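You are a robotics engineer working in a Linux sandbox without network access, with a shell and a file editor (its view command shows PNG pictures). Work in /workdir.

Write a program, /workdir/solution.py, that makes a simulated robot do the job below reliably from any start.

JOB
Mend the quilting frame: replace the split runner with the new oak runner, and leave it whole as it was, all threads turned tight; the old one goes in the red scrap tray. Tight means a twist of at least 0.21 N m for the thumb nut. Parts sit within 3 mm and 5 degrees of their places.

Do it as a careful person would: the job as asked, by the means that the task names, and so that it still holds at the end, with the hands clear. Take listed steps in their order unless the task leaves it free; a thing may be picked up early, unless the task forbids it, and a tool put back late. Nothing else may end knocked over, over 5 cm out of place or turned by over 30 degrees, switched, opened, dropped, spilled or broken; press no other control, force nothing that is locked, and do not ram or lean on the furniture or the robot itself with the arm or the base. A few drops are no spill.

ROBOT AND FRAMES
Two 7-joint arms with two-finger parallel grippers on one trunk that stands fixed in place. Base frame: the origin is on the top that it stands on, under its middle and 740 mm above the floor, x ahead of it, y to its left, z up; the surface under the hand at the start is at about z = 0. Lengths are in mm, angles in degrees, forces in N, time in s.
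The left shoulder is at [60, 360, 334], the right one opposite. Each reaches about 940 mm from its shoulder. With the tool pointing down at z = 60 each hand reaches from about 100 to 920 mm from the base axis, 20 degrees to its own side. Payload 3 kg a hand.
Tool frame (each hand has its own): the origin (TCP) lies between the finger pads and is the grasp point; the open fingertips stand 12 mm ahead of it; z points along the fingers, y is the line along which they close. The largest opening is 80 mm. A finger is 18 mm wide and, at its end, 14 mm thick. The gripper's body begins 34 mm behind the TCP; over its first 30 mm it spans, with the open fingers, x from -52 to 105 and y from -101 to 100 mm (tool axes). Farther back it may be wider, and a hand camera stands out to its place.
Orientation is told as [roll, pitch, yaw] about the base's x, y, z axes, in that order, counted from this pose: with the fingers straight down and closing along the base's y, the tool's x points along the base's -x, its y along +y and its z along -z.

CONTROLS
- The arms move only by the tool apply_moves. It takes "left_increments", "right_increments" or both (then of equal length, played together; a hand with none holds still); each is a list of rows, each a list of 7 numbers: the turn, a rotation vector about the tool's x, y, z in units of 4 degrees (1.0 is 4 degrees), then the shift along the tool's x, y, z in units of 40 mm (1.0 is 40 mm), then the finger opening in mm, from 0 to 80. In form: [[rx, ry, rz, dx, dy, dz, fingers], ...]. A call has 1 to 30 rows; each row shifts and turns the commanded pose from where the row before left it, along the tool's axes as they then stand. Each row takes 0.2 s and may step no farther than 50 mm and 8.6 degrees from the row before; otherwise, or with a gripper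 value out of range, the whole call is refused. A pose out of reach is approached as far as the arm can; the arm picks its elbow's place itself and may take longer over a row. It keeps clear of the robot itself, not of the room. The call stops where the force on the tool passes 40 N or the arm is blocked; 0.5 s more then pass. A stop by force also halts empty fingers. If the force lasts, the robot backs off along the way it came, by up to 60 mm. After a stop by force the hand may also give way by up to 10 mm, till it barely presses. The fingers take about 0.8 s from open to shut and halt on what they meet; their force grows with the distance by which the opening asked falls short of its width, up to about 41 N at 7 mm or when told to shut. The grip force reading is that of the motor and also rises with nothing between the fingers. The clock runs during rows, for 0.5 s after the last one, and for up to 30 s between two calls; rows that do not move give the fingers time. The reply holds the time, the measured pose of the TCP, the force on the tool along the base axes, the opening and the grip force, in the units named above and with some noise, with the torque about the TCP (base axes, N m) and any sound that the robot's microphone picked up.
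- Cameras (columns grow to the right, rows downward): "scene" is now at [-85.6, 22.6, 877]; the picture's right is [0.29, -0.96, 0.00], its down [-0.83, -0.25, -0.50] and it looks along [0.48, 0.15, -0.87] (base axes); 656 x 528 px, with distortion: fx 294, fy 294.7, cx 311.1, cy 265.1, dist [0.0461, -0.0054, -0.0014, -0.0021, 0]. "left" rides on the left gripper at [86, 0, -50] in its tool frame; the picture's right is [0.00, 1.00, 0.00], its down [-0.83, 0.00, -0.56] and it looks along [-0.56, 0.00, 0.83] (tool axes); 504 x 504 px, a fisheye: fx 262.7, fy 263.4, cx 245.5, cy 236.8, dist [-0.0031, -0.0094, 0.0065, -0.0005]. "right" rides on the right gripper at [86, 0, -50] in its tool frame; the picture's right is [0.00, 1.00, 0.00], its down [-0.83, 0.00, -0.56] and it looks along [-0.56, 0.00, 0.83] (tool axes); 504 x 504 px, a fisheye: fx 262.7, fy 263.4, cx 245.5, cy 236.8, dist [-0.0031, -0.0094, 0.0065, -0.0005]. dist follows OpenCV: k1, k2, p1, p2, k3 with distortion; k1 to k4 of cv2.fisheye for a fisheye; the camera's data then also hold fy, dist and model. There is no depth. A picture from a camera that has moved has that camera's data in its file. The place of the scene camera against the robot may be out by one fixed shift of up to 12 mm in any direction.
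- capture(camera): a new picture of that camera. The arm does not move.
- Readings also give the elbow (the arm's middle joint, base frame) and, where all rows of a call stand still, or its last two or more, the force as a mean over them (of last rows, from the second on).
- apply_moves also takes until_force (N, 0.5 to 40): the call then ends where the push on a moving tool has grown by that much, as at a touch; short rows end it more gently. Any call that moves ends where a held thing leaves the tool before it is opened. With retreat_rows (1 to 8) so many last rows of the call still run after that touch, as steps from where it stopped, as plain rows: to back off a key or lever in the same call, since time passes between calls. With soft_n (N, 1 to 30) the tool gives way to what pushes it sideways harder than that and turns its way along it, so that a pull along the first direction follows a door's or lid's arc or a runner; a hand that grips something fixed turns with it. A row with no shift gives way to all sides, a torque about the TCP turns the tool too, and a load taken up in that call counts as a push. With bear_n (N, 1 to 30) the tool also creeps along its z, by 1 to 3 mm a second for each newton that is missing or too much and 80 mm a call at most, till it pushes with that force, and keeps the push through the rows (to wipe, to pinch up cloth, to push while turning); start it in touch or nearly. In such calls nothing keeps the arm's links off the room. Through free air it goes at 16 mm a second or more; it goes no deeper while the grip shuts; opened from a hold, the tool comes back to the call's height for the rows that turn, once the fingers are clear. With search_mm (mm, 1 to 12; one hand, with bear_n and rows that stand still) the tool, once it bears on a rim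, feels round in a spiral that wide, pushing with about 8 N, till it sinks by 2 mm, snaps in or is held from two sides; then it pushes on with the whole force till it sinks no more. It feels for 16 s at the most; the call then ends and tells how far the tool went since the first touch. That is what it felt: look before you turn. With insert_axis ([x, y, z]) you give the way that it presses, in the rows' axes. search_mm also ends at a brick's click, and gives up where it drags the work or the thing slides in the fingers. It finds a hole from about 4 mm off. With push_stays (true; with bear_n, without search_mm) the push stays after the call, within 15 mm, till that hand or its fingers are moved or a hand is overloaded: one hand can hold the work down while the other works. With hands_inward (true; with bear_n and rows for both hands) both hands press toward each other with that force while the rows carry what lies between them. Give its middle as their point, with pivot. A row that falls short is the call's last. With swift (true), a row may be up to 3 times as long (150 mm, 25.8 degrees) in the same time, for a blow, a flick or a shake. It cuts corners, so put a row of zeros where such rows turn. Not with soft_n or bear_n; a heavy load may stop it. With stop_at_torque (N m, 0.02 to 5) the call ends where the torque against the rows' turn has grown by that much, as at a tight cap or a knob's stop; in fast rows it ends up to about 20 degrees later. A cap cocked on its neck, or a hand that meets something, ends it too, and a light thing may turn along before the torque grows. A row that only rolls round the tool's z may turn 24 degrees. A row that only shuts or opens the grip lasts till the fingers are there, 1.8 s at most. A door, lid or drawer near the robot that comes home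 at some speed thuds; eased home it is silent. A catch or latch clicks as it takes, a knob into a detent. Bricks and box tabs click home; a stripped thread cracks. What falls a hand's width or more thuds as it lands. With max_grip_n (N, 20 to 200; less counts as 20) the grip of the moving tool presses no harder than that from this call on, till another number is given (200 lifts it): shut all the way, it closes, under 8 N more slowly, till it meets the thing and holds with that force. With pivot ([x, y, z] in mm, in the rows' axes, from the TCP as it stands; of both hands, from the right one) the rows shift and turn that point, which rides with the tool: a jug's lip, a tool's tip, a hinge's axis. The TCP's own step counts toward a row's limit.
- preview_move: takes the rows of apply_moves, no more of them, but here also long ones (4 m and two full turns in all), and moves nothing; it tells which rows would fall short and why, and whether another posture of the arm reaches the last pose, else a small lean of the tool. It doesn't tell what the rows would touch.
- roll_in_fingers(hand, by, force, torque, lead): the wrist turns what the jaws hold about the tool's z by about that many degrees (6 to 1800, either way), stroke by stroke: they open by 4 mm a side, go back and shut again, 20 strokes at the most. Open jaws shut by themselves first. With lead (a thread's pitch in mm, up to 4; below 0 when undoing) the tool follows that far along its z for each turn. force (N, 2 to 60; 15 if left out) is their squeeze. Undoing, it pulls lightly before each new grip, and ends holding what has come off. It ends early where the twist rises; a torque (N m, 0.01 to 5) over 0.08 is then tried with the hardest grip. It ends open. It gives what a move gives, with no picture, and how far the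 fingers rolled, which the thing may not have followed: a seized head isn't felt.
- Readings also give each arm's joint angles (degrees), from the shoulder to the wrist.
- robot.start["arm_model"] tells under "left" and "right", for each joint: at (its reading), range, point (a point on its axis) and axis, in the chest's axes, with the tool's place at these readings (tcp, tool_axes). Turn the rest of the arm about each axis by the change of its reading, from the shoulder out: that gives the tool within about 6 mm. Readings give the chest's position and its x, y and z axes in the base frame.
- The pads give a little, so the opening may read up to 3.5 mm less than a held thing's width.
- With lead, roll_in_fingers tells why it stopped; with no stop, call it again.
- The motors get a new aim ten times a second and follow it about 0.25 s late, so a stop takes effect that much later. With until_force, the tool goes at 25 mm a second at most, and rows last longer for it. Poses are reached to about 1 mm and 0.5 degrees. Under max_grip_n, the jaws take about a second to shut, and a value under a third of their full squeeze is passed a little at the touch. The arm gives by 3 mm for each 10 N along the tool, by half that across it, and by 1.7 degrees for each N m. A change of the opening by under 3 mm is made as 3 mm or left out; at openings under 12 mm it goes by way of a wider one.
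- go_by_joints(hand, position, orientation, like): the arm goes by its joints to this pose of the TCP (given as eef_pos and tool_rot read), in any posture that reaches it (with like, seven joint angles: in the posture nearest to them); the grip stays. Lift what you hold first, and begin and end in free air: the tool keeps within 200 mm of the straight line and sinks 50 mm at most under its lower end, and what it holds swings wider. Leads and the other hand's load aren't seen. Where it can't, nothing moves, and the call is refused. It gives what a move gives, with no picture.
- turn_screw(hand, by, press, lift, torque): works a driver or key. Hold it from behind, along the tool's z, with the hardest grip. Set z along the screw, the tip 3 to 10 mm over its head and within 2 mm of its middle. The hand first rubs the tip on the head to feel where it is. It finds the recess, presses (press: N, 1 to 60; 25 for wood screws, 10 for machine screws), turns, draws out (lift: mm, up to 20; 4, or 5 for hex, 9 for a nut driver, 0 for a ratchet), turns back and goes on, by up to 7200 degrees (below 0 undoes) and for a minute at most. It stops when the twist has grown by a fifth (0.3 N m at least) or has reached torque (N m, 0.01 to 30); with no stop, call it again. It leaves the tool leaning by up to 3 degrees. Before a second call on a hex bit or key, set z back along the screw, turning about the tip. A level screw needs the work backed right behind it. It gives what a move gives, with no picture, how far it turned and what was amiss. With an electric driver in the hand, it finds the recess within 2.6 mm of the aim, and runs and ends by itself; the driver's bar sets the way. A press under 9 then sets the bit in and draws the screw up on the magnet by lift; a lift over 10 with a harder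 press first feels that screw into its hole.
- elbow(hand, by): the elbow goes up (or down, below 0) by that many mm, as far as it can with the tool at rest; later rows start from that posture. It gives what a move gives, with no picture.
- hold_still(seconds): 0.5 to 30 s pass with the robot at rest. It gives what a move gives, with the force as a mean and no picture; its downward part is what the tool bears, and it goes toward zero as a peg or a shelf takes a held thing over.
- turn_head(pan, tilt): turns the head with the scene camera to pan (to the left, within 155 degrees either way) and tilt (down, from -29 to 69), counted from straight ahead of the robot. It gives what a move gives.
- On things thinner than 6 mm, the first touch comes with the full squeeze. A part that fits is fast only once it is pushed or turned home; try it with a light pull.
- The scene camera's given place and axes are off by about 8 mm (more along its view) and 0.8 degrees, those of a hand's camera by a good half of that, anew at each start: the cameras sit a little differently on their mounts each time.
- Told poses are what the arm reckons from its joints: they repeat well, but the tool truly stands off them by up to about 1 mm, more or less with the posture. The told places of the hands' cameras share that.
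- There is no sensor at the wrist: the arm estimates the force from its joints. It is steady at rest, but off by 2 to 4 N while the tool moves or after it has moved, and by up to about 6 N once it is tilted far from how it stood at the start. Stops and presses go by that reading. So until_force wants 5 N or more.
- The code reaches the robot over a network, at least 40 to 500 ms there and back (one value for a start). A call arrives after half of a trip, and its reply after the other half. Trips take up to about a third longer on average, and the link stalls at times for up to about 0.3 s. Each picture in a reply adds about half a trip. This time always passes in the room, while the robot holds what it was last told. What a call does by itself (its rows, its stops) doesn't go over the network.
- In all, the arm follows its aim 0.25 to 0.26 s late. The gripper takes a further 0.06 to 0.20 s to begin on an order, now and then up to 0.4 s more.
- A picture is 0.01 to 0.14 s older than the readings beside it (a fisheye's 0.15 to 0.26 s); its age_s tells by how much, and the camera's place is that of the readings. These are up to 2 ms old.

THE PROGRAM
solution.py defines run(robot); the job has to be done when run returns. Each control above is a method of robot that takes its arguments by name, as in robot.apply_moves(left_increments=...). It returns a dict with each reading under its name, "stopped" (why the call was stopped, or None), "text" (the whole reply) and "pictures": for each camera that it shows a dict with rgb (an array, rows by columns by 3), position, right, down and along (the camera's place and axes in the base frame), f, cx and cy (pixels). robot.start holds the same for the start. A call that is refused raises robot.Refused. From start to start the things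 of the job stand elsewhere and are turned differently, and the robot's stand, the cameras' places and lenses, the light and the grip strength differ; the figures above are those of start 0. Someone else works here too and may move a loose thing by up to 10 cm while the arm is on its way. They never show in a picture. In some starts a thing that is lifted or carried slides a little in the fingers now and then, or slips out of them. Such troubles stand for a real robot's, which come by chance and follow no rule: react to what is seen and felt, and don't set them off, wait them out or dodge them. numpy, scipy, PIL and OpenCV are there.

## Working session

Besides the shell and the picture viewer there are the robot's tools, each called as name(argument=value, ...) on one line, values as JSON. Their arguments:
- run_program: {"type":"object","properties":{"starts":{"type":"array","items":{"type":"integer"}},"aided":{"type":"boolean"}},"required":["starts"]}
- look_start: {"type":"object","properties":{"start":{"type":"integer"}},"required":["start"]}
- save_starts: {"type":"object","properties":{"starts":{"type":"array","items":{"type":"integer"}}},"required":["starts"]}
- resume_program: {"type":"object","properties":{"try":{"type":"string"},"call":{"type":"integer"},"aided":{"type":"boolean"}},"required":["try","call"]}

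Start 0 reads:
time_s: 0.0
left_eef_pos: [431.5, 547.4, 365.3]
left_tool_rot: [0.1, 0.0, -0.1]
left_contact_force: [0.1, 0.1, -0.1]
left_ft_torque: [-0.01, 0.02, 0.01]
left_grip_width: 80.0
left_grasp_force: 0.0
left_joint angles: [-27.7, -24.5, 0.8, 138.9, 0.3, 65.6, -27.1]
left_elbow: [11.0, 333.1, 656.1]
right_eef_pos: [558.4, 41.7, 358.4]
right_tool_rot: [0.0, 0.0, 0.0]
right_contact_force: [0.0, 0.1, 0.0]
right_ft_torque: [-0.01, 0.0, 0.0]
right_grip_width: 80.0
right_grasp_force: 0.1
right_joint angles: [35.0, 15.3, 4.4, 94.5, -1.3, 70.3, 39.7]
right_elbow: [189.9, -261.9, 616.9]
chest position: [0.0, -0.1, 334.0]
chest axes: [[1.0, 0.0, 0.0], [0.0, 1.0, 0.0], [0.0, 0.0, 1.0]]
head pan, tilt: [16.9, 60.1]
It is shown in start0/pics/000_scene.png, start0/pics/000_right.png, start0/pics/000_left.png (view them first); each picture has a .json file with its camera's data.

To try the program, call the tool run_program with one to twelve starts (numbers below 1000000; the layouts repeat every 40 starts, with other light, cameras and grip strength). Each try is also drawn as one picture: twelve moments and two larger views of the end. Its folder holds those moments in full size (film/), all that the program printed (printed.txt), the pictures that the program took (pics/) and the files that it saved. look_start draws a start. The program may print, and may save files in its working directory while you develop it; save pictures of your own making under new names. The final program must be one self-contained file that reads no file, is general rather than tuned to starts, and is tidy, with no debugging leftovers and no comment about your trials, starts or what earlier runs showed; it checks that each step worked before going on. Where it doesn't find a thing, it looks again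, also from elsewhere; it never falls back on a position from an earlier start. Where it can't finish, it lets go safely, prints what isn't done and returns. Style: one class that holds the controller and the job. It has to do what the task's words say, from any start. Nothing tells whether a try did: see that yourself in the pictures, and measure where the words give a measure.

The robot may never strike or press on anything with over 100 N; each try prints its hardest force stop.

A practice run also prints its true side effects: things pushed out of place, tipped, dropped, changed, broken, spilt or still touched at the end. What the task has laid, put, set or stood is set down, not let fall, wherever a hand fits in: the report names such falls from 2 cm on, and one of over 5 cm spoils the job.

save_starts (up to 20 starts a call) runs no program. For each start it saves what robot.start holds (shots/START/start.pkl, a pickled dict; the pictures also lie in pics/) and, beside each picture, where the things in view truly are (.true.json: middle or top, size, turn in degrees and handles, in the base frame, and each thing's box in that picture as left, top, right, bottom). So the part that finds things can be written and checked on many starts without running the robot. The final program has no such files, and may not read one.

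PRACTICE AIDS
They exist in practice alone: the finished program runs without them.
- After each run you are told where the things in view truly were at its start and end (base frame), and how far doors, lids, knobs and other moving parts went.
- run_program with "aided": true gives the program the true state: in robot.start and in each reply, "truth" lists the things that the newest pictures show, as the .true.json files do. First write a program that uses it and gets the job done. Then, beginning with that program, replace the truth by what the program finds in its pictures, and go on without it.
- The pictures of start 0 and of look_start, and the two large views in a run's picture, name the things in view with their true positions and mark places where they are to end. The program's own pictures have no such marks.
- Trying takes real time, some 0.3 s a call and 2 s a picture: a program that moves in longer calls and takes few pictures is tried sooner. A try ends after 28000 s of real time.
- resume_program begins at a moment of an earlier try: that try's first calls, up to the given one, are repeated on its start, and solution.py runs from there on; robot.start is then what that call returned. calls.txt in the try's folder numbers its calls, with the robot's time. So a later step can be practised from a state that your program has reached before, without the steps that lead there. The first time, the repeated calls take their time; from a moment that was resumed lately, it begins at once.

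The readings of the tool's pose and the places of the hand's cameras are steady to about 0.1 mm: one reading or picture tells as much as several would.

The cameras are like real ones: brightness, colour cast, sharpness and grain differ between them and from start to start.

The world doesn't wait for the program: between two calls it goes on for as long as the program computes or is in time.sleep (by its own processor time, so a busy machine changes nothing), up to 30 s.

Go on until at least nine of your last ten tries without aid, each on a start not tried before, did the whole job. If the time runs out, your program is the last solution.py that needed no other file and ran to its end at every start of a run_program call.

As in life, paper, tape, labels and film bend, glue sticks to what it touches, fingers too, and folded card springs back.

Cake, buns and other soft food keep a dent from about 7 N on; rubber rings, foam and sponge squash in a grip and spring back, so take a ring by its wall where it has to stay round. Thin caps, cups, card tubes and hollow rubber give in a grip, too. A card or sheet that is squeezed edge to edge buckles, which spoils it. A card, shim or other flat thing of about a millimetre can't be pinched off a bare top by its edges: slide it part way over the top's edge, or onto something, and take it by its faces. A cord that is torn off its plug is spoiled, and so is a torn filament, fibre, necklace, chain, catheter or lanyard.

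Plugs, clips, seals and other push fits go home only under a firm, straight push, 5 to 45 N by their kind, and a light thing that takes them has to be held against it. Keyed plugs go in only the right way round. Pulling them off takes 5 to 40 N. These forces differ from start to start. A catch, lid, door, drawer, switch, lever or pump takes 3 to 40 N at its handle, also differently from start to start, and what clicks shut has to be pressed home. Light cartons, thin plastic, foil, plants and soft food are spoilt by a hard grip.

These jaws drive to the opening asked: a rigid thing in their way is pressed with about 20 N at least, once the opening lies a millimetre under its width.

```bash
cd /workdir; ls -laR . | head -50; cat start0/pics/*.json; nproc; free -g; python3 -c "import cv2, numpy, scipy; print(cv2.__version__, numpy.__version__, scipy.__version__)"
```

```text
.:
total 16
drwxr-xr-x  4 agent agent 4096 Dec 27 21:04 .
drwxr-xr-x 22 root  root  4096 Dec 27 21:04 ..
drwxr-xr-x  2 agent agent 4096 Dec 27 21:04 pics
drwxr-xr-x  3 agent agent 4096 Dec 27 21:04 start0

./pics:
total 8
drwxr-xr-x 2 agent agent 4096 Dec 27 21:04 .
drwxr-xr-x 4 agent agent 4096 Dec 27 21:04 ..

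./start0:
total 12
drwxr-xr-x 3 agent agent 4096 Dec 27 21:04 .
drwxr-xr-x 4 agent agent 4096 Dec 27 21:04 ..
drwxr-xr-x 2 agent agent 4096 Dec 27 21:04 pics

./start0/pics:
total 1152
drwxr-xr-x 2 agent agent   4096 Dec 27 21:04 .
drwxr-xr-x 3 agent agent   4096 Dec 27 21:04 ..
-rw-r--r-- 1 agent agent    269 Jan  1  1970 000_left.json
-rw-r--r-- 1 agent agent 308525 Jan  1  1970 000_left.png
-rw-r--r-- 1 agent agent    266 Jan  1  1970 000_right.json
-rw-r--r-- 1 agent agent 383508 Jan  1  1970 000_right.png
-rw-r--r-- 1 agent agent    274 Jan  1  1970 000_scene.json
-rw-r--r-- 1 agent agent 459148 Jan  1  1970 000_scene.png
{"position": [345.2, 548.1, 415.7], "right": [0.0006, 1.0, 0.0016], "down": [0.8268, -0.0014, 0.5626], "along": [0.5626, 0.001, -0.8268], "f": 262.7, "cx": 245.5, "cy": 236.8, "fy": 263.4, "dist": [-0.0031, -0.0094, 0.0065, -0.0005], "model": "fisheye", "age_s": 0.234}{"position": [471.2, 41.8, 408.6], "right": [-0.0008, 1.0, 0.0], "down": [0.8268, 0.0006, 0.5625], "along": [0.5625, 0.0005, -0.8268], "f": 262.7, "cx": 245.5, "cy": 236.8, "fy": 263.4, "dist": [-0.0031, -0.0094, 0.0065, -0.0005], "model": "fisheye", "age_s": 0.203}{"position": [-85.6, 22.6, 877.0], "right": [0.2911, -0.9567, 0.0], "down": [-0.8294, -0.2523, -0.4984], "along": [0.4769, 0.1451, -0.8669], "f": 294.0, "cx": 311.1, "cy": 265.1, "fy": 294.7, "dist": [0.0461, -0.0054, -0.0014, -0.0021, 0], "model": "radial", "age_s": 0.043}2
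               total        used        free      shared  buff/cache   available
Mem:               3           0           3           0           0           3
Swap:              0           0           0
4.12.0 2.3.5 1.16.1
```

View /workdir/start0/pics/000_scene.png

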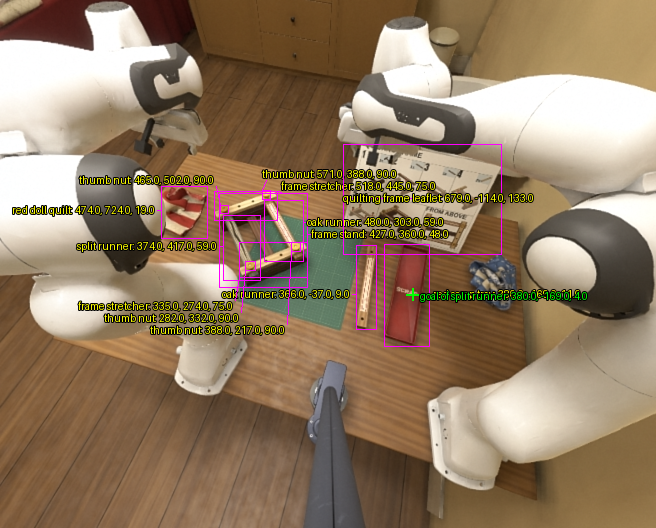

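View /workdir/start0/pics/000_right.png

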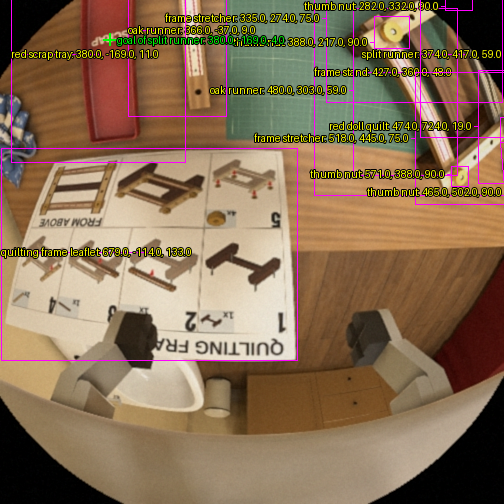

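View /workdir/start0/pics/000_left.png

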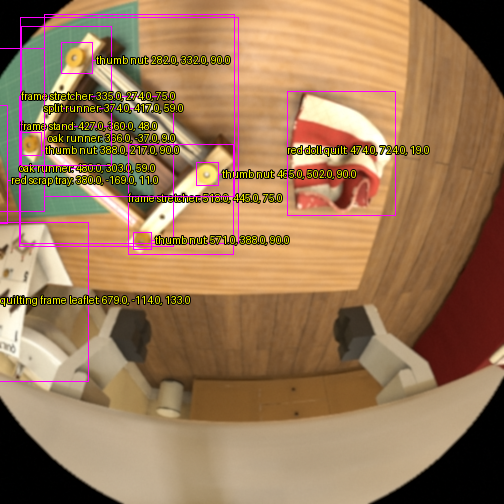

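save_starts(starts=[0,1,2,3,4,5,6,7,8,9,10,11,12,13,14,15,16,17,18,19])

```text
shots/0: start.pkl, pics/000_scene.true.json, pics/000_right.true.json, pics/000_left.true.json
shots/1: start.pkl, pics/000_scene.true.json, pics/000_right.true.json, pics/000_left.true.json
shots/2: start.pkl, pics/000_scene.true.json, pics/000_right.true.json, pics/000_left.true.json
shots/3: start.pkl, pics/000_scene.true.json, pics/000_right.true.json, pics/000_left.true.json
shots/4: start.pkl, pics/000_scene.true.json, pics/000_right.true.json, pics/000_left.true.json
shots/5: start.pkl, pics/000_scene.true.json, pics/000_right.true.json, pics/000_left.true.json
shots/6: start.pkl, pics/000_scene.true.json, pics/000_right.true.json, pics/000_left.true.json
shots/7: start.pkl, pics/000_scene.true.json, pics/000_right.true.json, pics/000_left.true.json
shots/8: start.pkl, pics/000_scene.true.json, pics/000_right.true.json, pics/000_left.true.json
shots/9: start.pkl, pics/000_scene.true.json, pics/000_right.true.json, pics/000_left.true.json
shots/10: start.pkl, pics/000_scene.true.json, pics/000_right.true.json, pics/000_left.true.json
shots/11: start.pkl, pics/000_scene.true.json, pics/000_right.true.json, pics/000_left.true.json
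shots/12: start.pkl, pics/000_scene.true.json, pics/000_right.true.json, pics/000_left.true.json
shots/13: start.pkl, pics/000_scene.true.json, pics/000_right.true.json, pics/000_left.true.json
shots/14: start.pkl, pics/000_scene.true.json, pics/000_right.true.json, pics/000_left.true.json
shots/15: start.pkl, pics/000_scene.true.json, pics/000_right.true.json, pics/000_left.true.json
shots/16: start.pkl, pics/000_scene.true.json, pics/000_right.true.json, pics/000_left.true.json
shots/17: start.pkl, pics/000_scene.true.json, pics/000_right.true.json, pics/000_left.true.json
shots/18: start.pkl, pics/000_scene.true.json, pics/000_right.true.json, pics/000_left.true.json
shots/19: start.pkl, pics/000_scene.true.json, pics/000_right.true.json, pics/000_left.true.json
```

look_start(start=1)

```text
time_s: 0.0
left_eef_pos: [681.8, 13.2, 265.2]
left_tool_rot: [0.0, 0.0, 0.0]
left_contact_force: [0.0, 0.0, 0.0]
left_ft_torque: [0.01, 0.01, -0.01]
left_grip_width: 80.0
left_grasp_force: 0.1
left_joint angles: [25.8, 32.8, 4.3, 81.6, -2.6, 65.7, 30.5]
left_elbow: [273.1, 250.0, 555.0]
right_eef_pos: [493.1, -456.3, 271.1]
right_tool_rot: [0.0, 0.0, 0.0]
right_contact_force: [-0.2, 0.2, -0.3]
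right_ft_torque: [0.0, -0.02, 0.0]
right_grip_width: 80.0
right_grasp_force: 0.0
right_joint angles: [-13.2, -13.3, 0.6, 143.1, 0.2, 50.1, -12.7]
right_elbow: [67.9, -361.0, 661.0]
chest position: [0.1, 0.2, 333.9]
chest axes: [[1.0, 0.0004, 0.0], [-0.0004, 1.0, 0.0], [0.0, 0.0, 1.0]]
head pan, tilt: [-16.4, 61.5]
pictures: runs/002_start1/pics/000_scene.png, runs/002_start1/pics/000_right.png, runs/002_start1/pics/000_left.png
```

```bash
cd /workdir; ls -R shots/0 runs; cat shots/0/pics/000_scene.true.json; echo; python3 -c "
import pickle
s=pickle.load(open('shots/0/start.pkl','rb'))
for k,v in s.items():
    if k=='pictures':
        for c,p in v.items():
            print(c,{a:(b if a!='rgb' else b.shape) for a,b in p.items()})
    else: print(k,repr(v))
"
```

```text
runs:
002_start1

runs/002_start1:
pics

runs/002_start1/pics:
000_left.json
000_left.png
000_right.json
000_right.png
000_scene.json
000_scene.png

shots/0:
pics
start.pkl

shots/0/pics:
000_left.json
000_left.png
000_left.true.json
000_right.json
000_right.png
000_right.true.json
000_scene.json
000_scene.png
000_scene.true.json
{"time_s": 0.0, "things": [{"name": "frame stand", "centre": [427.0, 360.0, 48.0], "size": [286.0, 224.0, 96.0], "yaw": -137.0, "tilt": 0, "foot_top_z": [0.0, 96.0], "box": [219, 193, 307, 287]}, {"name": "oak runner", "centre": [480.0, 303.0, 59.0], "size": [300.0, 30.0, 18.0], "yaw": -137.0, "tilt": 0, "foot_top_z": [50.0, 68.0], "box": [264, 200, 303, 261]}, {"name": "oak runner", "centre": [366.0, -37.0, 9.0], "size": [300.0, 30.0, 18.0], "yaw": 4.0, "tilt": 0, "foot_top_z": [0.0, 18.0], "box": [356, 245, 376, 329]}, {"name": "frame stretcher", "centre": [518.0, 445.0, 75.0], "size": [224.0, 28.0, 14.0], "yaw": -47.0, "tilt": 0, "foot_top_z": [68.0, 82.0], "box": [214, 191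, 277, 220]}, {"name": "frame stretcher", "centre": [335.0, 274.0, 75.0], "size": [224.0, 28.0, 14.0], "yaw": -47.0, "tilt": 0, "foot_top_z": [68.0, 82.0], "box": [239, 242, 307, 277]}, {"name": "thumb nut", "centre": [465.0, 502.0, 90.0], "size": [28.0, 28.0, 16.0], "yaw": -137.0, "tilt": 0, "foot_top_z": [82.0, 98.0], "box": [220, 205, 228, 213]}, {"name": "thumb nut", "centre": [571.0, 388.0, 90.0], "size": [28.0, 28.0, 16.0], "yaw": -137.0, "tilt": 0, "foot_top_z": [82.0, 98.0], "box": [262, 190, 270, 199]}, {"name": "thumb nut", "centre": [282.0, 332.0, 90.0], "size": [28.0, 28.0, 16.0], "yaw": -137.0, "tilt": 0, "foot_top_z": [82.0, 98.0], "box": [245, 261, 255, 270]}, {"name": "thumb nut", "centre": [388.0, 217.0, 90.0], "size": [28.0, 28.0, 16.0], "yaw": -137.0, "tilt": 0, "foot_top_z": [82.0, 98.0], "box": [291, 242, 300, 251]}, {"name": "split runner", "centre": [374.0, 417.0, 59.0], "size": [300.0, 30.0, 18.0], "yaw": -137.0, "tilt": 0, "foot_top_z": [50.0, 68.0], "box": [223, 215, 260, 280]}, {"name": "scrap tray", "top": [380.0, -169.0, 4.0], "size": [84.0, 339.0], "yaw": -91.0}, {"name": "quilting frame leaflet", "centre": [679.0, -114.0, 133.0], "size": [420.0, 193.0, 265.0], "yaw": -91.0, "tilt": 0, "foot_top_z": [0.0, 265.0], "box": [343, 144, 501, 254]}, {"name": "red doll quilt", "centre": [474.0, 724.0, 19.0], "corners": [[554.0, 779.0, 14.0], [401.0, 759.0, 19.0], [366.0, 640.0, 3.0], [562.0, 643.0, 13.0]], "top_z": 63.0, "own_corners": [[468.0, 718.0, 3.0], [554.0, 779.0, 14.0], [522.0, 641.0, 30.0], [394.0, 636.0, 3.0]], "lies_open": 0.34, "box": [161, 186, 207, 238]}, {"name": "red scrap tray", "centre": [380.0, -169.0, 11.0], "size": [90.0, 345.0, 22.0], "yaw": -91.0, "tilt": 0, "foot_top_z": [0.0, 22.0], "box": [384, 244, 429, 346]}]}
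stopped None
text 'time_s: 0.0\nleft_eef_pos: [431.5, 547.4, 365.3]\nleft_tool_rot: [0.1, 0.0, -0.1]\nleft_contact_force: [0.1, 0.1, -0.1]\nleft_ft_torque: [-0.01, 0.02, 0.01]\nleft_grip_width: 80.0\nleft_grasp_force: 0.0\nleft_joint angles: [-27.7, -24.5, 0.8, 138.9, 0.3, 65.6, -27.1]\nleft_elbow: [11.0, 333.1, 656.1]\nright_eef_pos: [558.4, 41.7, 358.4]\nright_tool_rot: [0.0, 0.0, 0.0]\nright_contact_force: [0.0, 0.1, 0.0]\nright_ft_torque: [-0.01, 0.0, 0.0]\nright_grip_width: 80.0\nright_grasp_force: 0.1\nright_joint angles: [35.0, 15.3, 4.4, 94.5, -1.3, 70.3, 39.7]\nright_elbow: [189.9, -261.9, 616.9]\nchest position: [0.0, -0.1, 334.0]\nchest axes: [[1.0, 0.0, 0.0], [0.0, 1.0, 0.0], [0.0, 0.0, 1.0]]\nhead pan, tilt: [16.9, 60.1]'
time_s 0.0
left_eef_pos [431.5, 547.4, 365.3]
left_tool_rot [0.1, 0.0, -0.1]
left_contact_force [0.1, 0.1, -0.1]
left_ft_torque [-0.01, 0.02, 0.01]
left_grip_width 80.0
left_grasp_force 0.0
left_joint angles [-27.7, -24.5, 0.8, 138.9, 0.3, 65.6, -27.1]
left_elbow [11.0, 333.1, 656.1]
right_eef_pos [558.4, 41.7, 358.4]
right_tool_rot [0.0, 0.0, 0.0]
right_contact_force [0.0, 0.1, 0.0]
right_ft_torque [-0.01, 0.0, 0.0]
right_grip_width 80.0
right_grasp_force 0.1
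right_joint angles [35.0, 15.3, 4.4, 94.5, -1.3, 70.3, 39.7]
right_elbow [189.9, -261.9, 616.9]
chest position [0.0, -0.1, 334.0]
chest axes [[1.0, 0.0, 0.0], [0.0, 1.0, 0.0], [0.0, 0.0, 1.0]]
head pan, tilt [16.9, 60.1]
scene {'position': array([-85.6,  22.6, 877. ]), 'right': array([ 0.2911, -0.9567,  0.    ]), 'down': array([-0.8294, -0.2523, -0.4984]), 'along': array([ 0.4769,  0.1451, -0.8669]), 'f': 294.0, 'cx': 311.1, 'cy': 265.1, 'fy': 294.7, 'dist': array([ 0.0461, -0.0054, -0.0014, -0.0021,  0.    ]), 'model': 'radial', 'age_s': 0.043, 'rgb': (528, 656, 3)}
right {'position': array([471.2,  41.8, 408.6]), 'right': array([-8.e-04,  1.e+00,  0.e+00]), 'down': array([8.268e-01, 6.000e-04, 5.625e-01]), 'along': array([ 5.625e-01,  5.000e-04, -8.268e-01]), 'f': 262.7, 'cx': 245.5, 'cy': 236.8, 'fy': 263.4, 'dist': array([-0.0031, -0.0094,  0.0065, -0.0005]), 'model': 'fisheye', 'age_s': 0.203, 'rgb': (504, 504, 3)}
left {'position': array([345.2, 548.1, 415.7]), 'right': array([6.0e-04, 1.0e+00, 1.6e-03]), 'down': array([ 0.8268, -0.0014,  0.5626]), 'along': array([ 0.5626,  0.001 , -0.8268]), 'f': 262.7, 'cx': 245.5, 'cy': 236.8, 'fy': 263.4, 'dist': array([-0.0031, -0.0094,  0.0065, -0.0005]), 'model': 'fisheye', 'age_s': 0.234, 'rgb': (504, 504, 3)}
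arm_model {'left': {'at': [-27.67, -24.47, 0.84, 138.87, 0.33, 65.58, -27.09], 'range': [[-164.0, 164.0], [-99.0, 99.0], [-164.0, 164.0], [6.0, 174.0], [-164.0, 164.0], [-33.0, 179.0], [-209.0, 119.0]], 'point': [[60.0, 360.0, 0.0], [60.0, 360.0, 0.0], [-55.9, 299.2, 287.6], [11.1, 333.0, 321.8], [353.1, 507.1, 238.3], [353.1, 507.1, 238.3], [431.5, 547.3, 131.4]], 'axis': [[0.0, 0.0, -1.0], [-0.4645, 0.8856, 0.0], [0.3669, 0.1924, -0.9102], [-0.4525, 0.8917, 0.0061], [-0.811, -0.4144, 0.4131], [-0.4546, 0.8907, 0.0009], [0.0001, -0.001, 1.0]], 'slides': [False, False, False, False, False, False, False], 'tcp': [431.5, 547.3, 31.4], 'tool_axes': [[-1.0, 0.0009, 0.0001], [0.0009, 1.0, 0.001], [-0.0001, 0.001, -1.0]]}, 'right': {'at': [34.99, 15.28, 4.43, 94.46, -1.26, 70.32, 39.65], 'range': [[-164.0, 164.0], [-99.0, 99.0], [-164.0, 164.0], [6.0, 174.0], [-164.0, 164.0], [-33.0, 179.0], [-209.0, 119.0]], 'point': [[60.0, -360.0, 0.0], [60.0, -360.0, 0.0], [128.2, -312.2, 304.9], [189.6, -261.5, 283.2], [490.4, -14.3, 231.5], [490.4, -14.3, 231.5], [558.1, 41.8, 124.5]], 'axis': [[0.0, 0.0, 1.0], [-0.5734, 0.8193, 0.0], [0.2159, 0.1511, 0.9647], [-0.6327, 0.7741, 0.0203], [0.7247, 0.6011, -0.3369], [-0.6386, 0.7696, -0.0004], [0.0002, -0.0004, -1.0]], 'slides': [False, False, False, False, False, False, False], 'tcp': [558.1, 41.8, 24.5], 'tool_axes': [[-1.0, -0.0006, -0.0002], [-0.0006, 1.0, -0.0004], [0.0002, -0.0004, -1.0]]}}
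```

View /workdir/runs/002_start1/pics/000_scene.png

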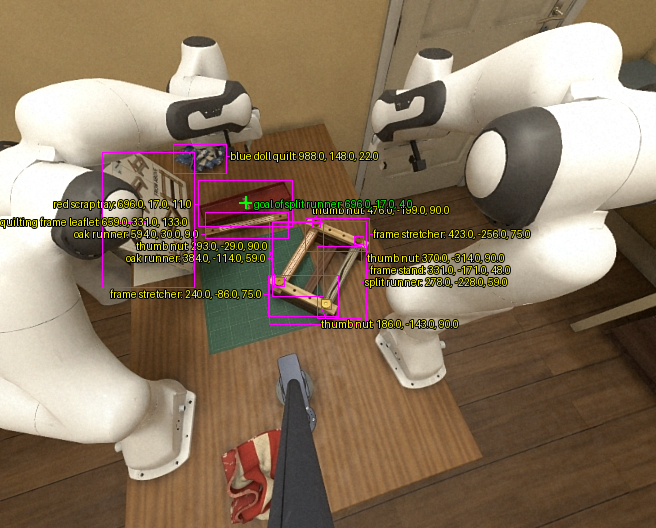

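save_starts(starts=[20,21,22,23,24,25,26,27,28,29,30,31,32,33,34,35,36,37,38,39])

```text
shots/20: start.pkl, pics/000_scene.true.json, pics/000_right.true.json, pics/000_left.true.json
shots/21: start.pkl, pics/000_scene.true.json, pics/000_right.true.json, pics/000_left.true.json
shots/22: start.pkl, pics/000_scene.true.json, pics/000_right.true.json, pics/000_left.true.json
shots/23: start.pkl, pics/000_scene.true.json, pics/000_right.true.json, pics/000_left.true.json
shots/24: start.pkl, pics/000_scene.true.json, pics/000_right.true.json, pics/000_left.true.json
shots/25: start.pkl, pics/000_scene.true.json, pics/000_right.true.json, pics/000_left.true.json
shots/26: start.pkl, pics/000_scene.true.json, pics/000_right.true.json, pics/000_left.true.json
shots/27: start.pkl, pics/000_scene.true.json, pics/000_right.true.json, pics/000_left.true.json
shots/28: start.pkl, pics/000_scene.true.json, pics/000_right.true.json, pics/000_left.true.json
shots/29: start.pkl, pics/000_scene.true.json, pics/000_right.true.json, pics/000_left.true.json
shots/30: start.pkl, pics/000_scene.true.json, pics/000_right.true.json, pics/000_left.true.json
shots/31: start.pkl, pics/000_scene.true.json, pics/000_right.true.json, pics/000_left.true.json
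shots/32: start.pkl, pics/000_scene.true.json, pics/000_right.true.json, pics/000_left.true.json
shots/33: start.pkl, pics/000_scene.true.json, pics/000_right.true.json, pics/000_left.true.json
shots/34: start.pkl, pics/000_scene.true.json, pics/000_right.true.json, pics/000_left.true.json
shots/35: start.pkl, pics/000_scene.true.json, pics/000_right.true.json, pics/000_left.true.json
shots/36: start.pkl, pics/000_scene.true.json, pics/000_right.true.json, pics/000_left.true.json
shots/37: start.pkl, pics/000_scene.true.json, pics/000_right.true.json, pics/000_left.true.json
shots/38: start.pkl, pics/000_scene.true.json, pics/000_right.true.json, pics/000_left.true.json
shots/39: start.pkl, pics/000_scene.true.json, pics/000_right.true.json, pics/000_left.true.json
```

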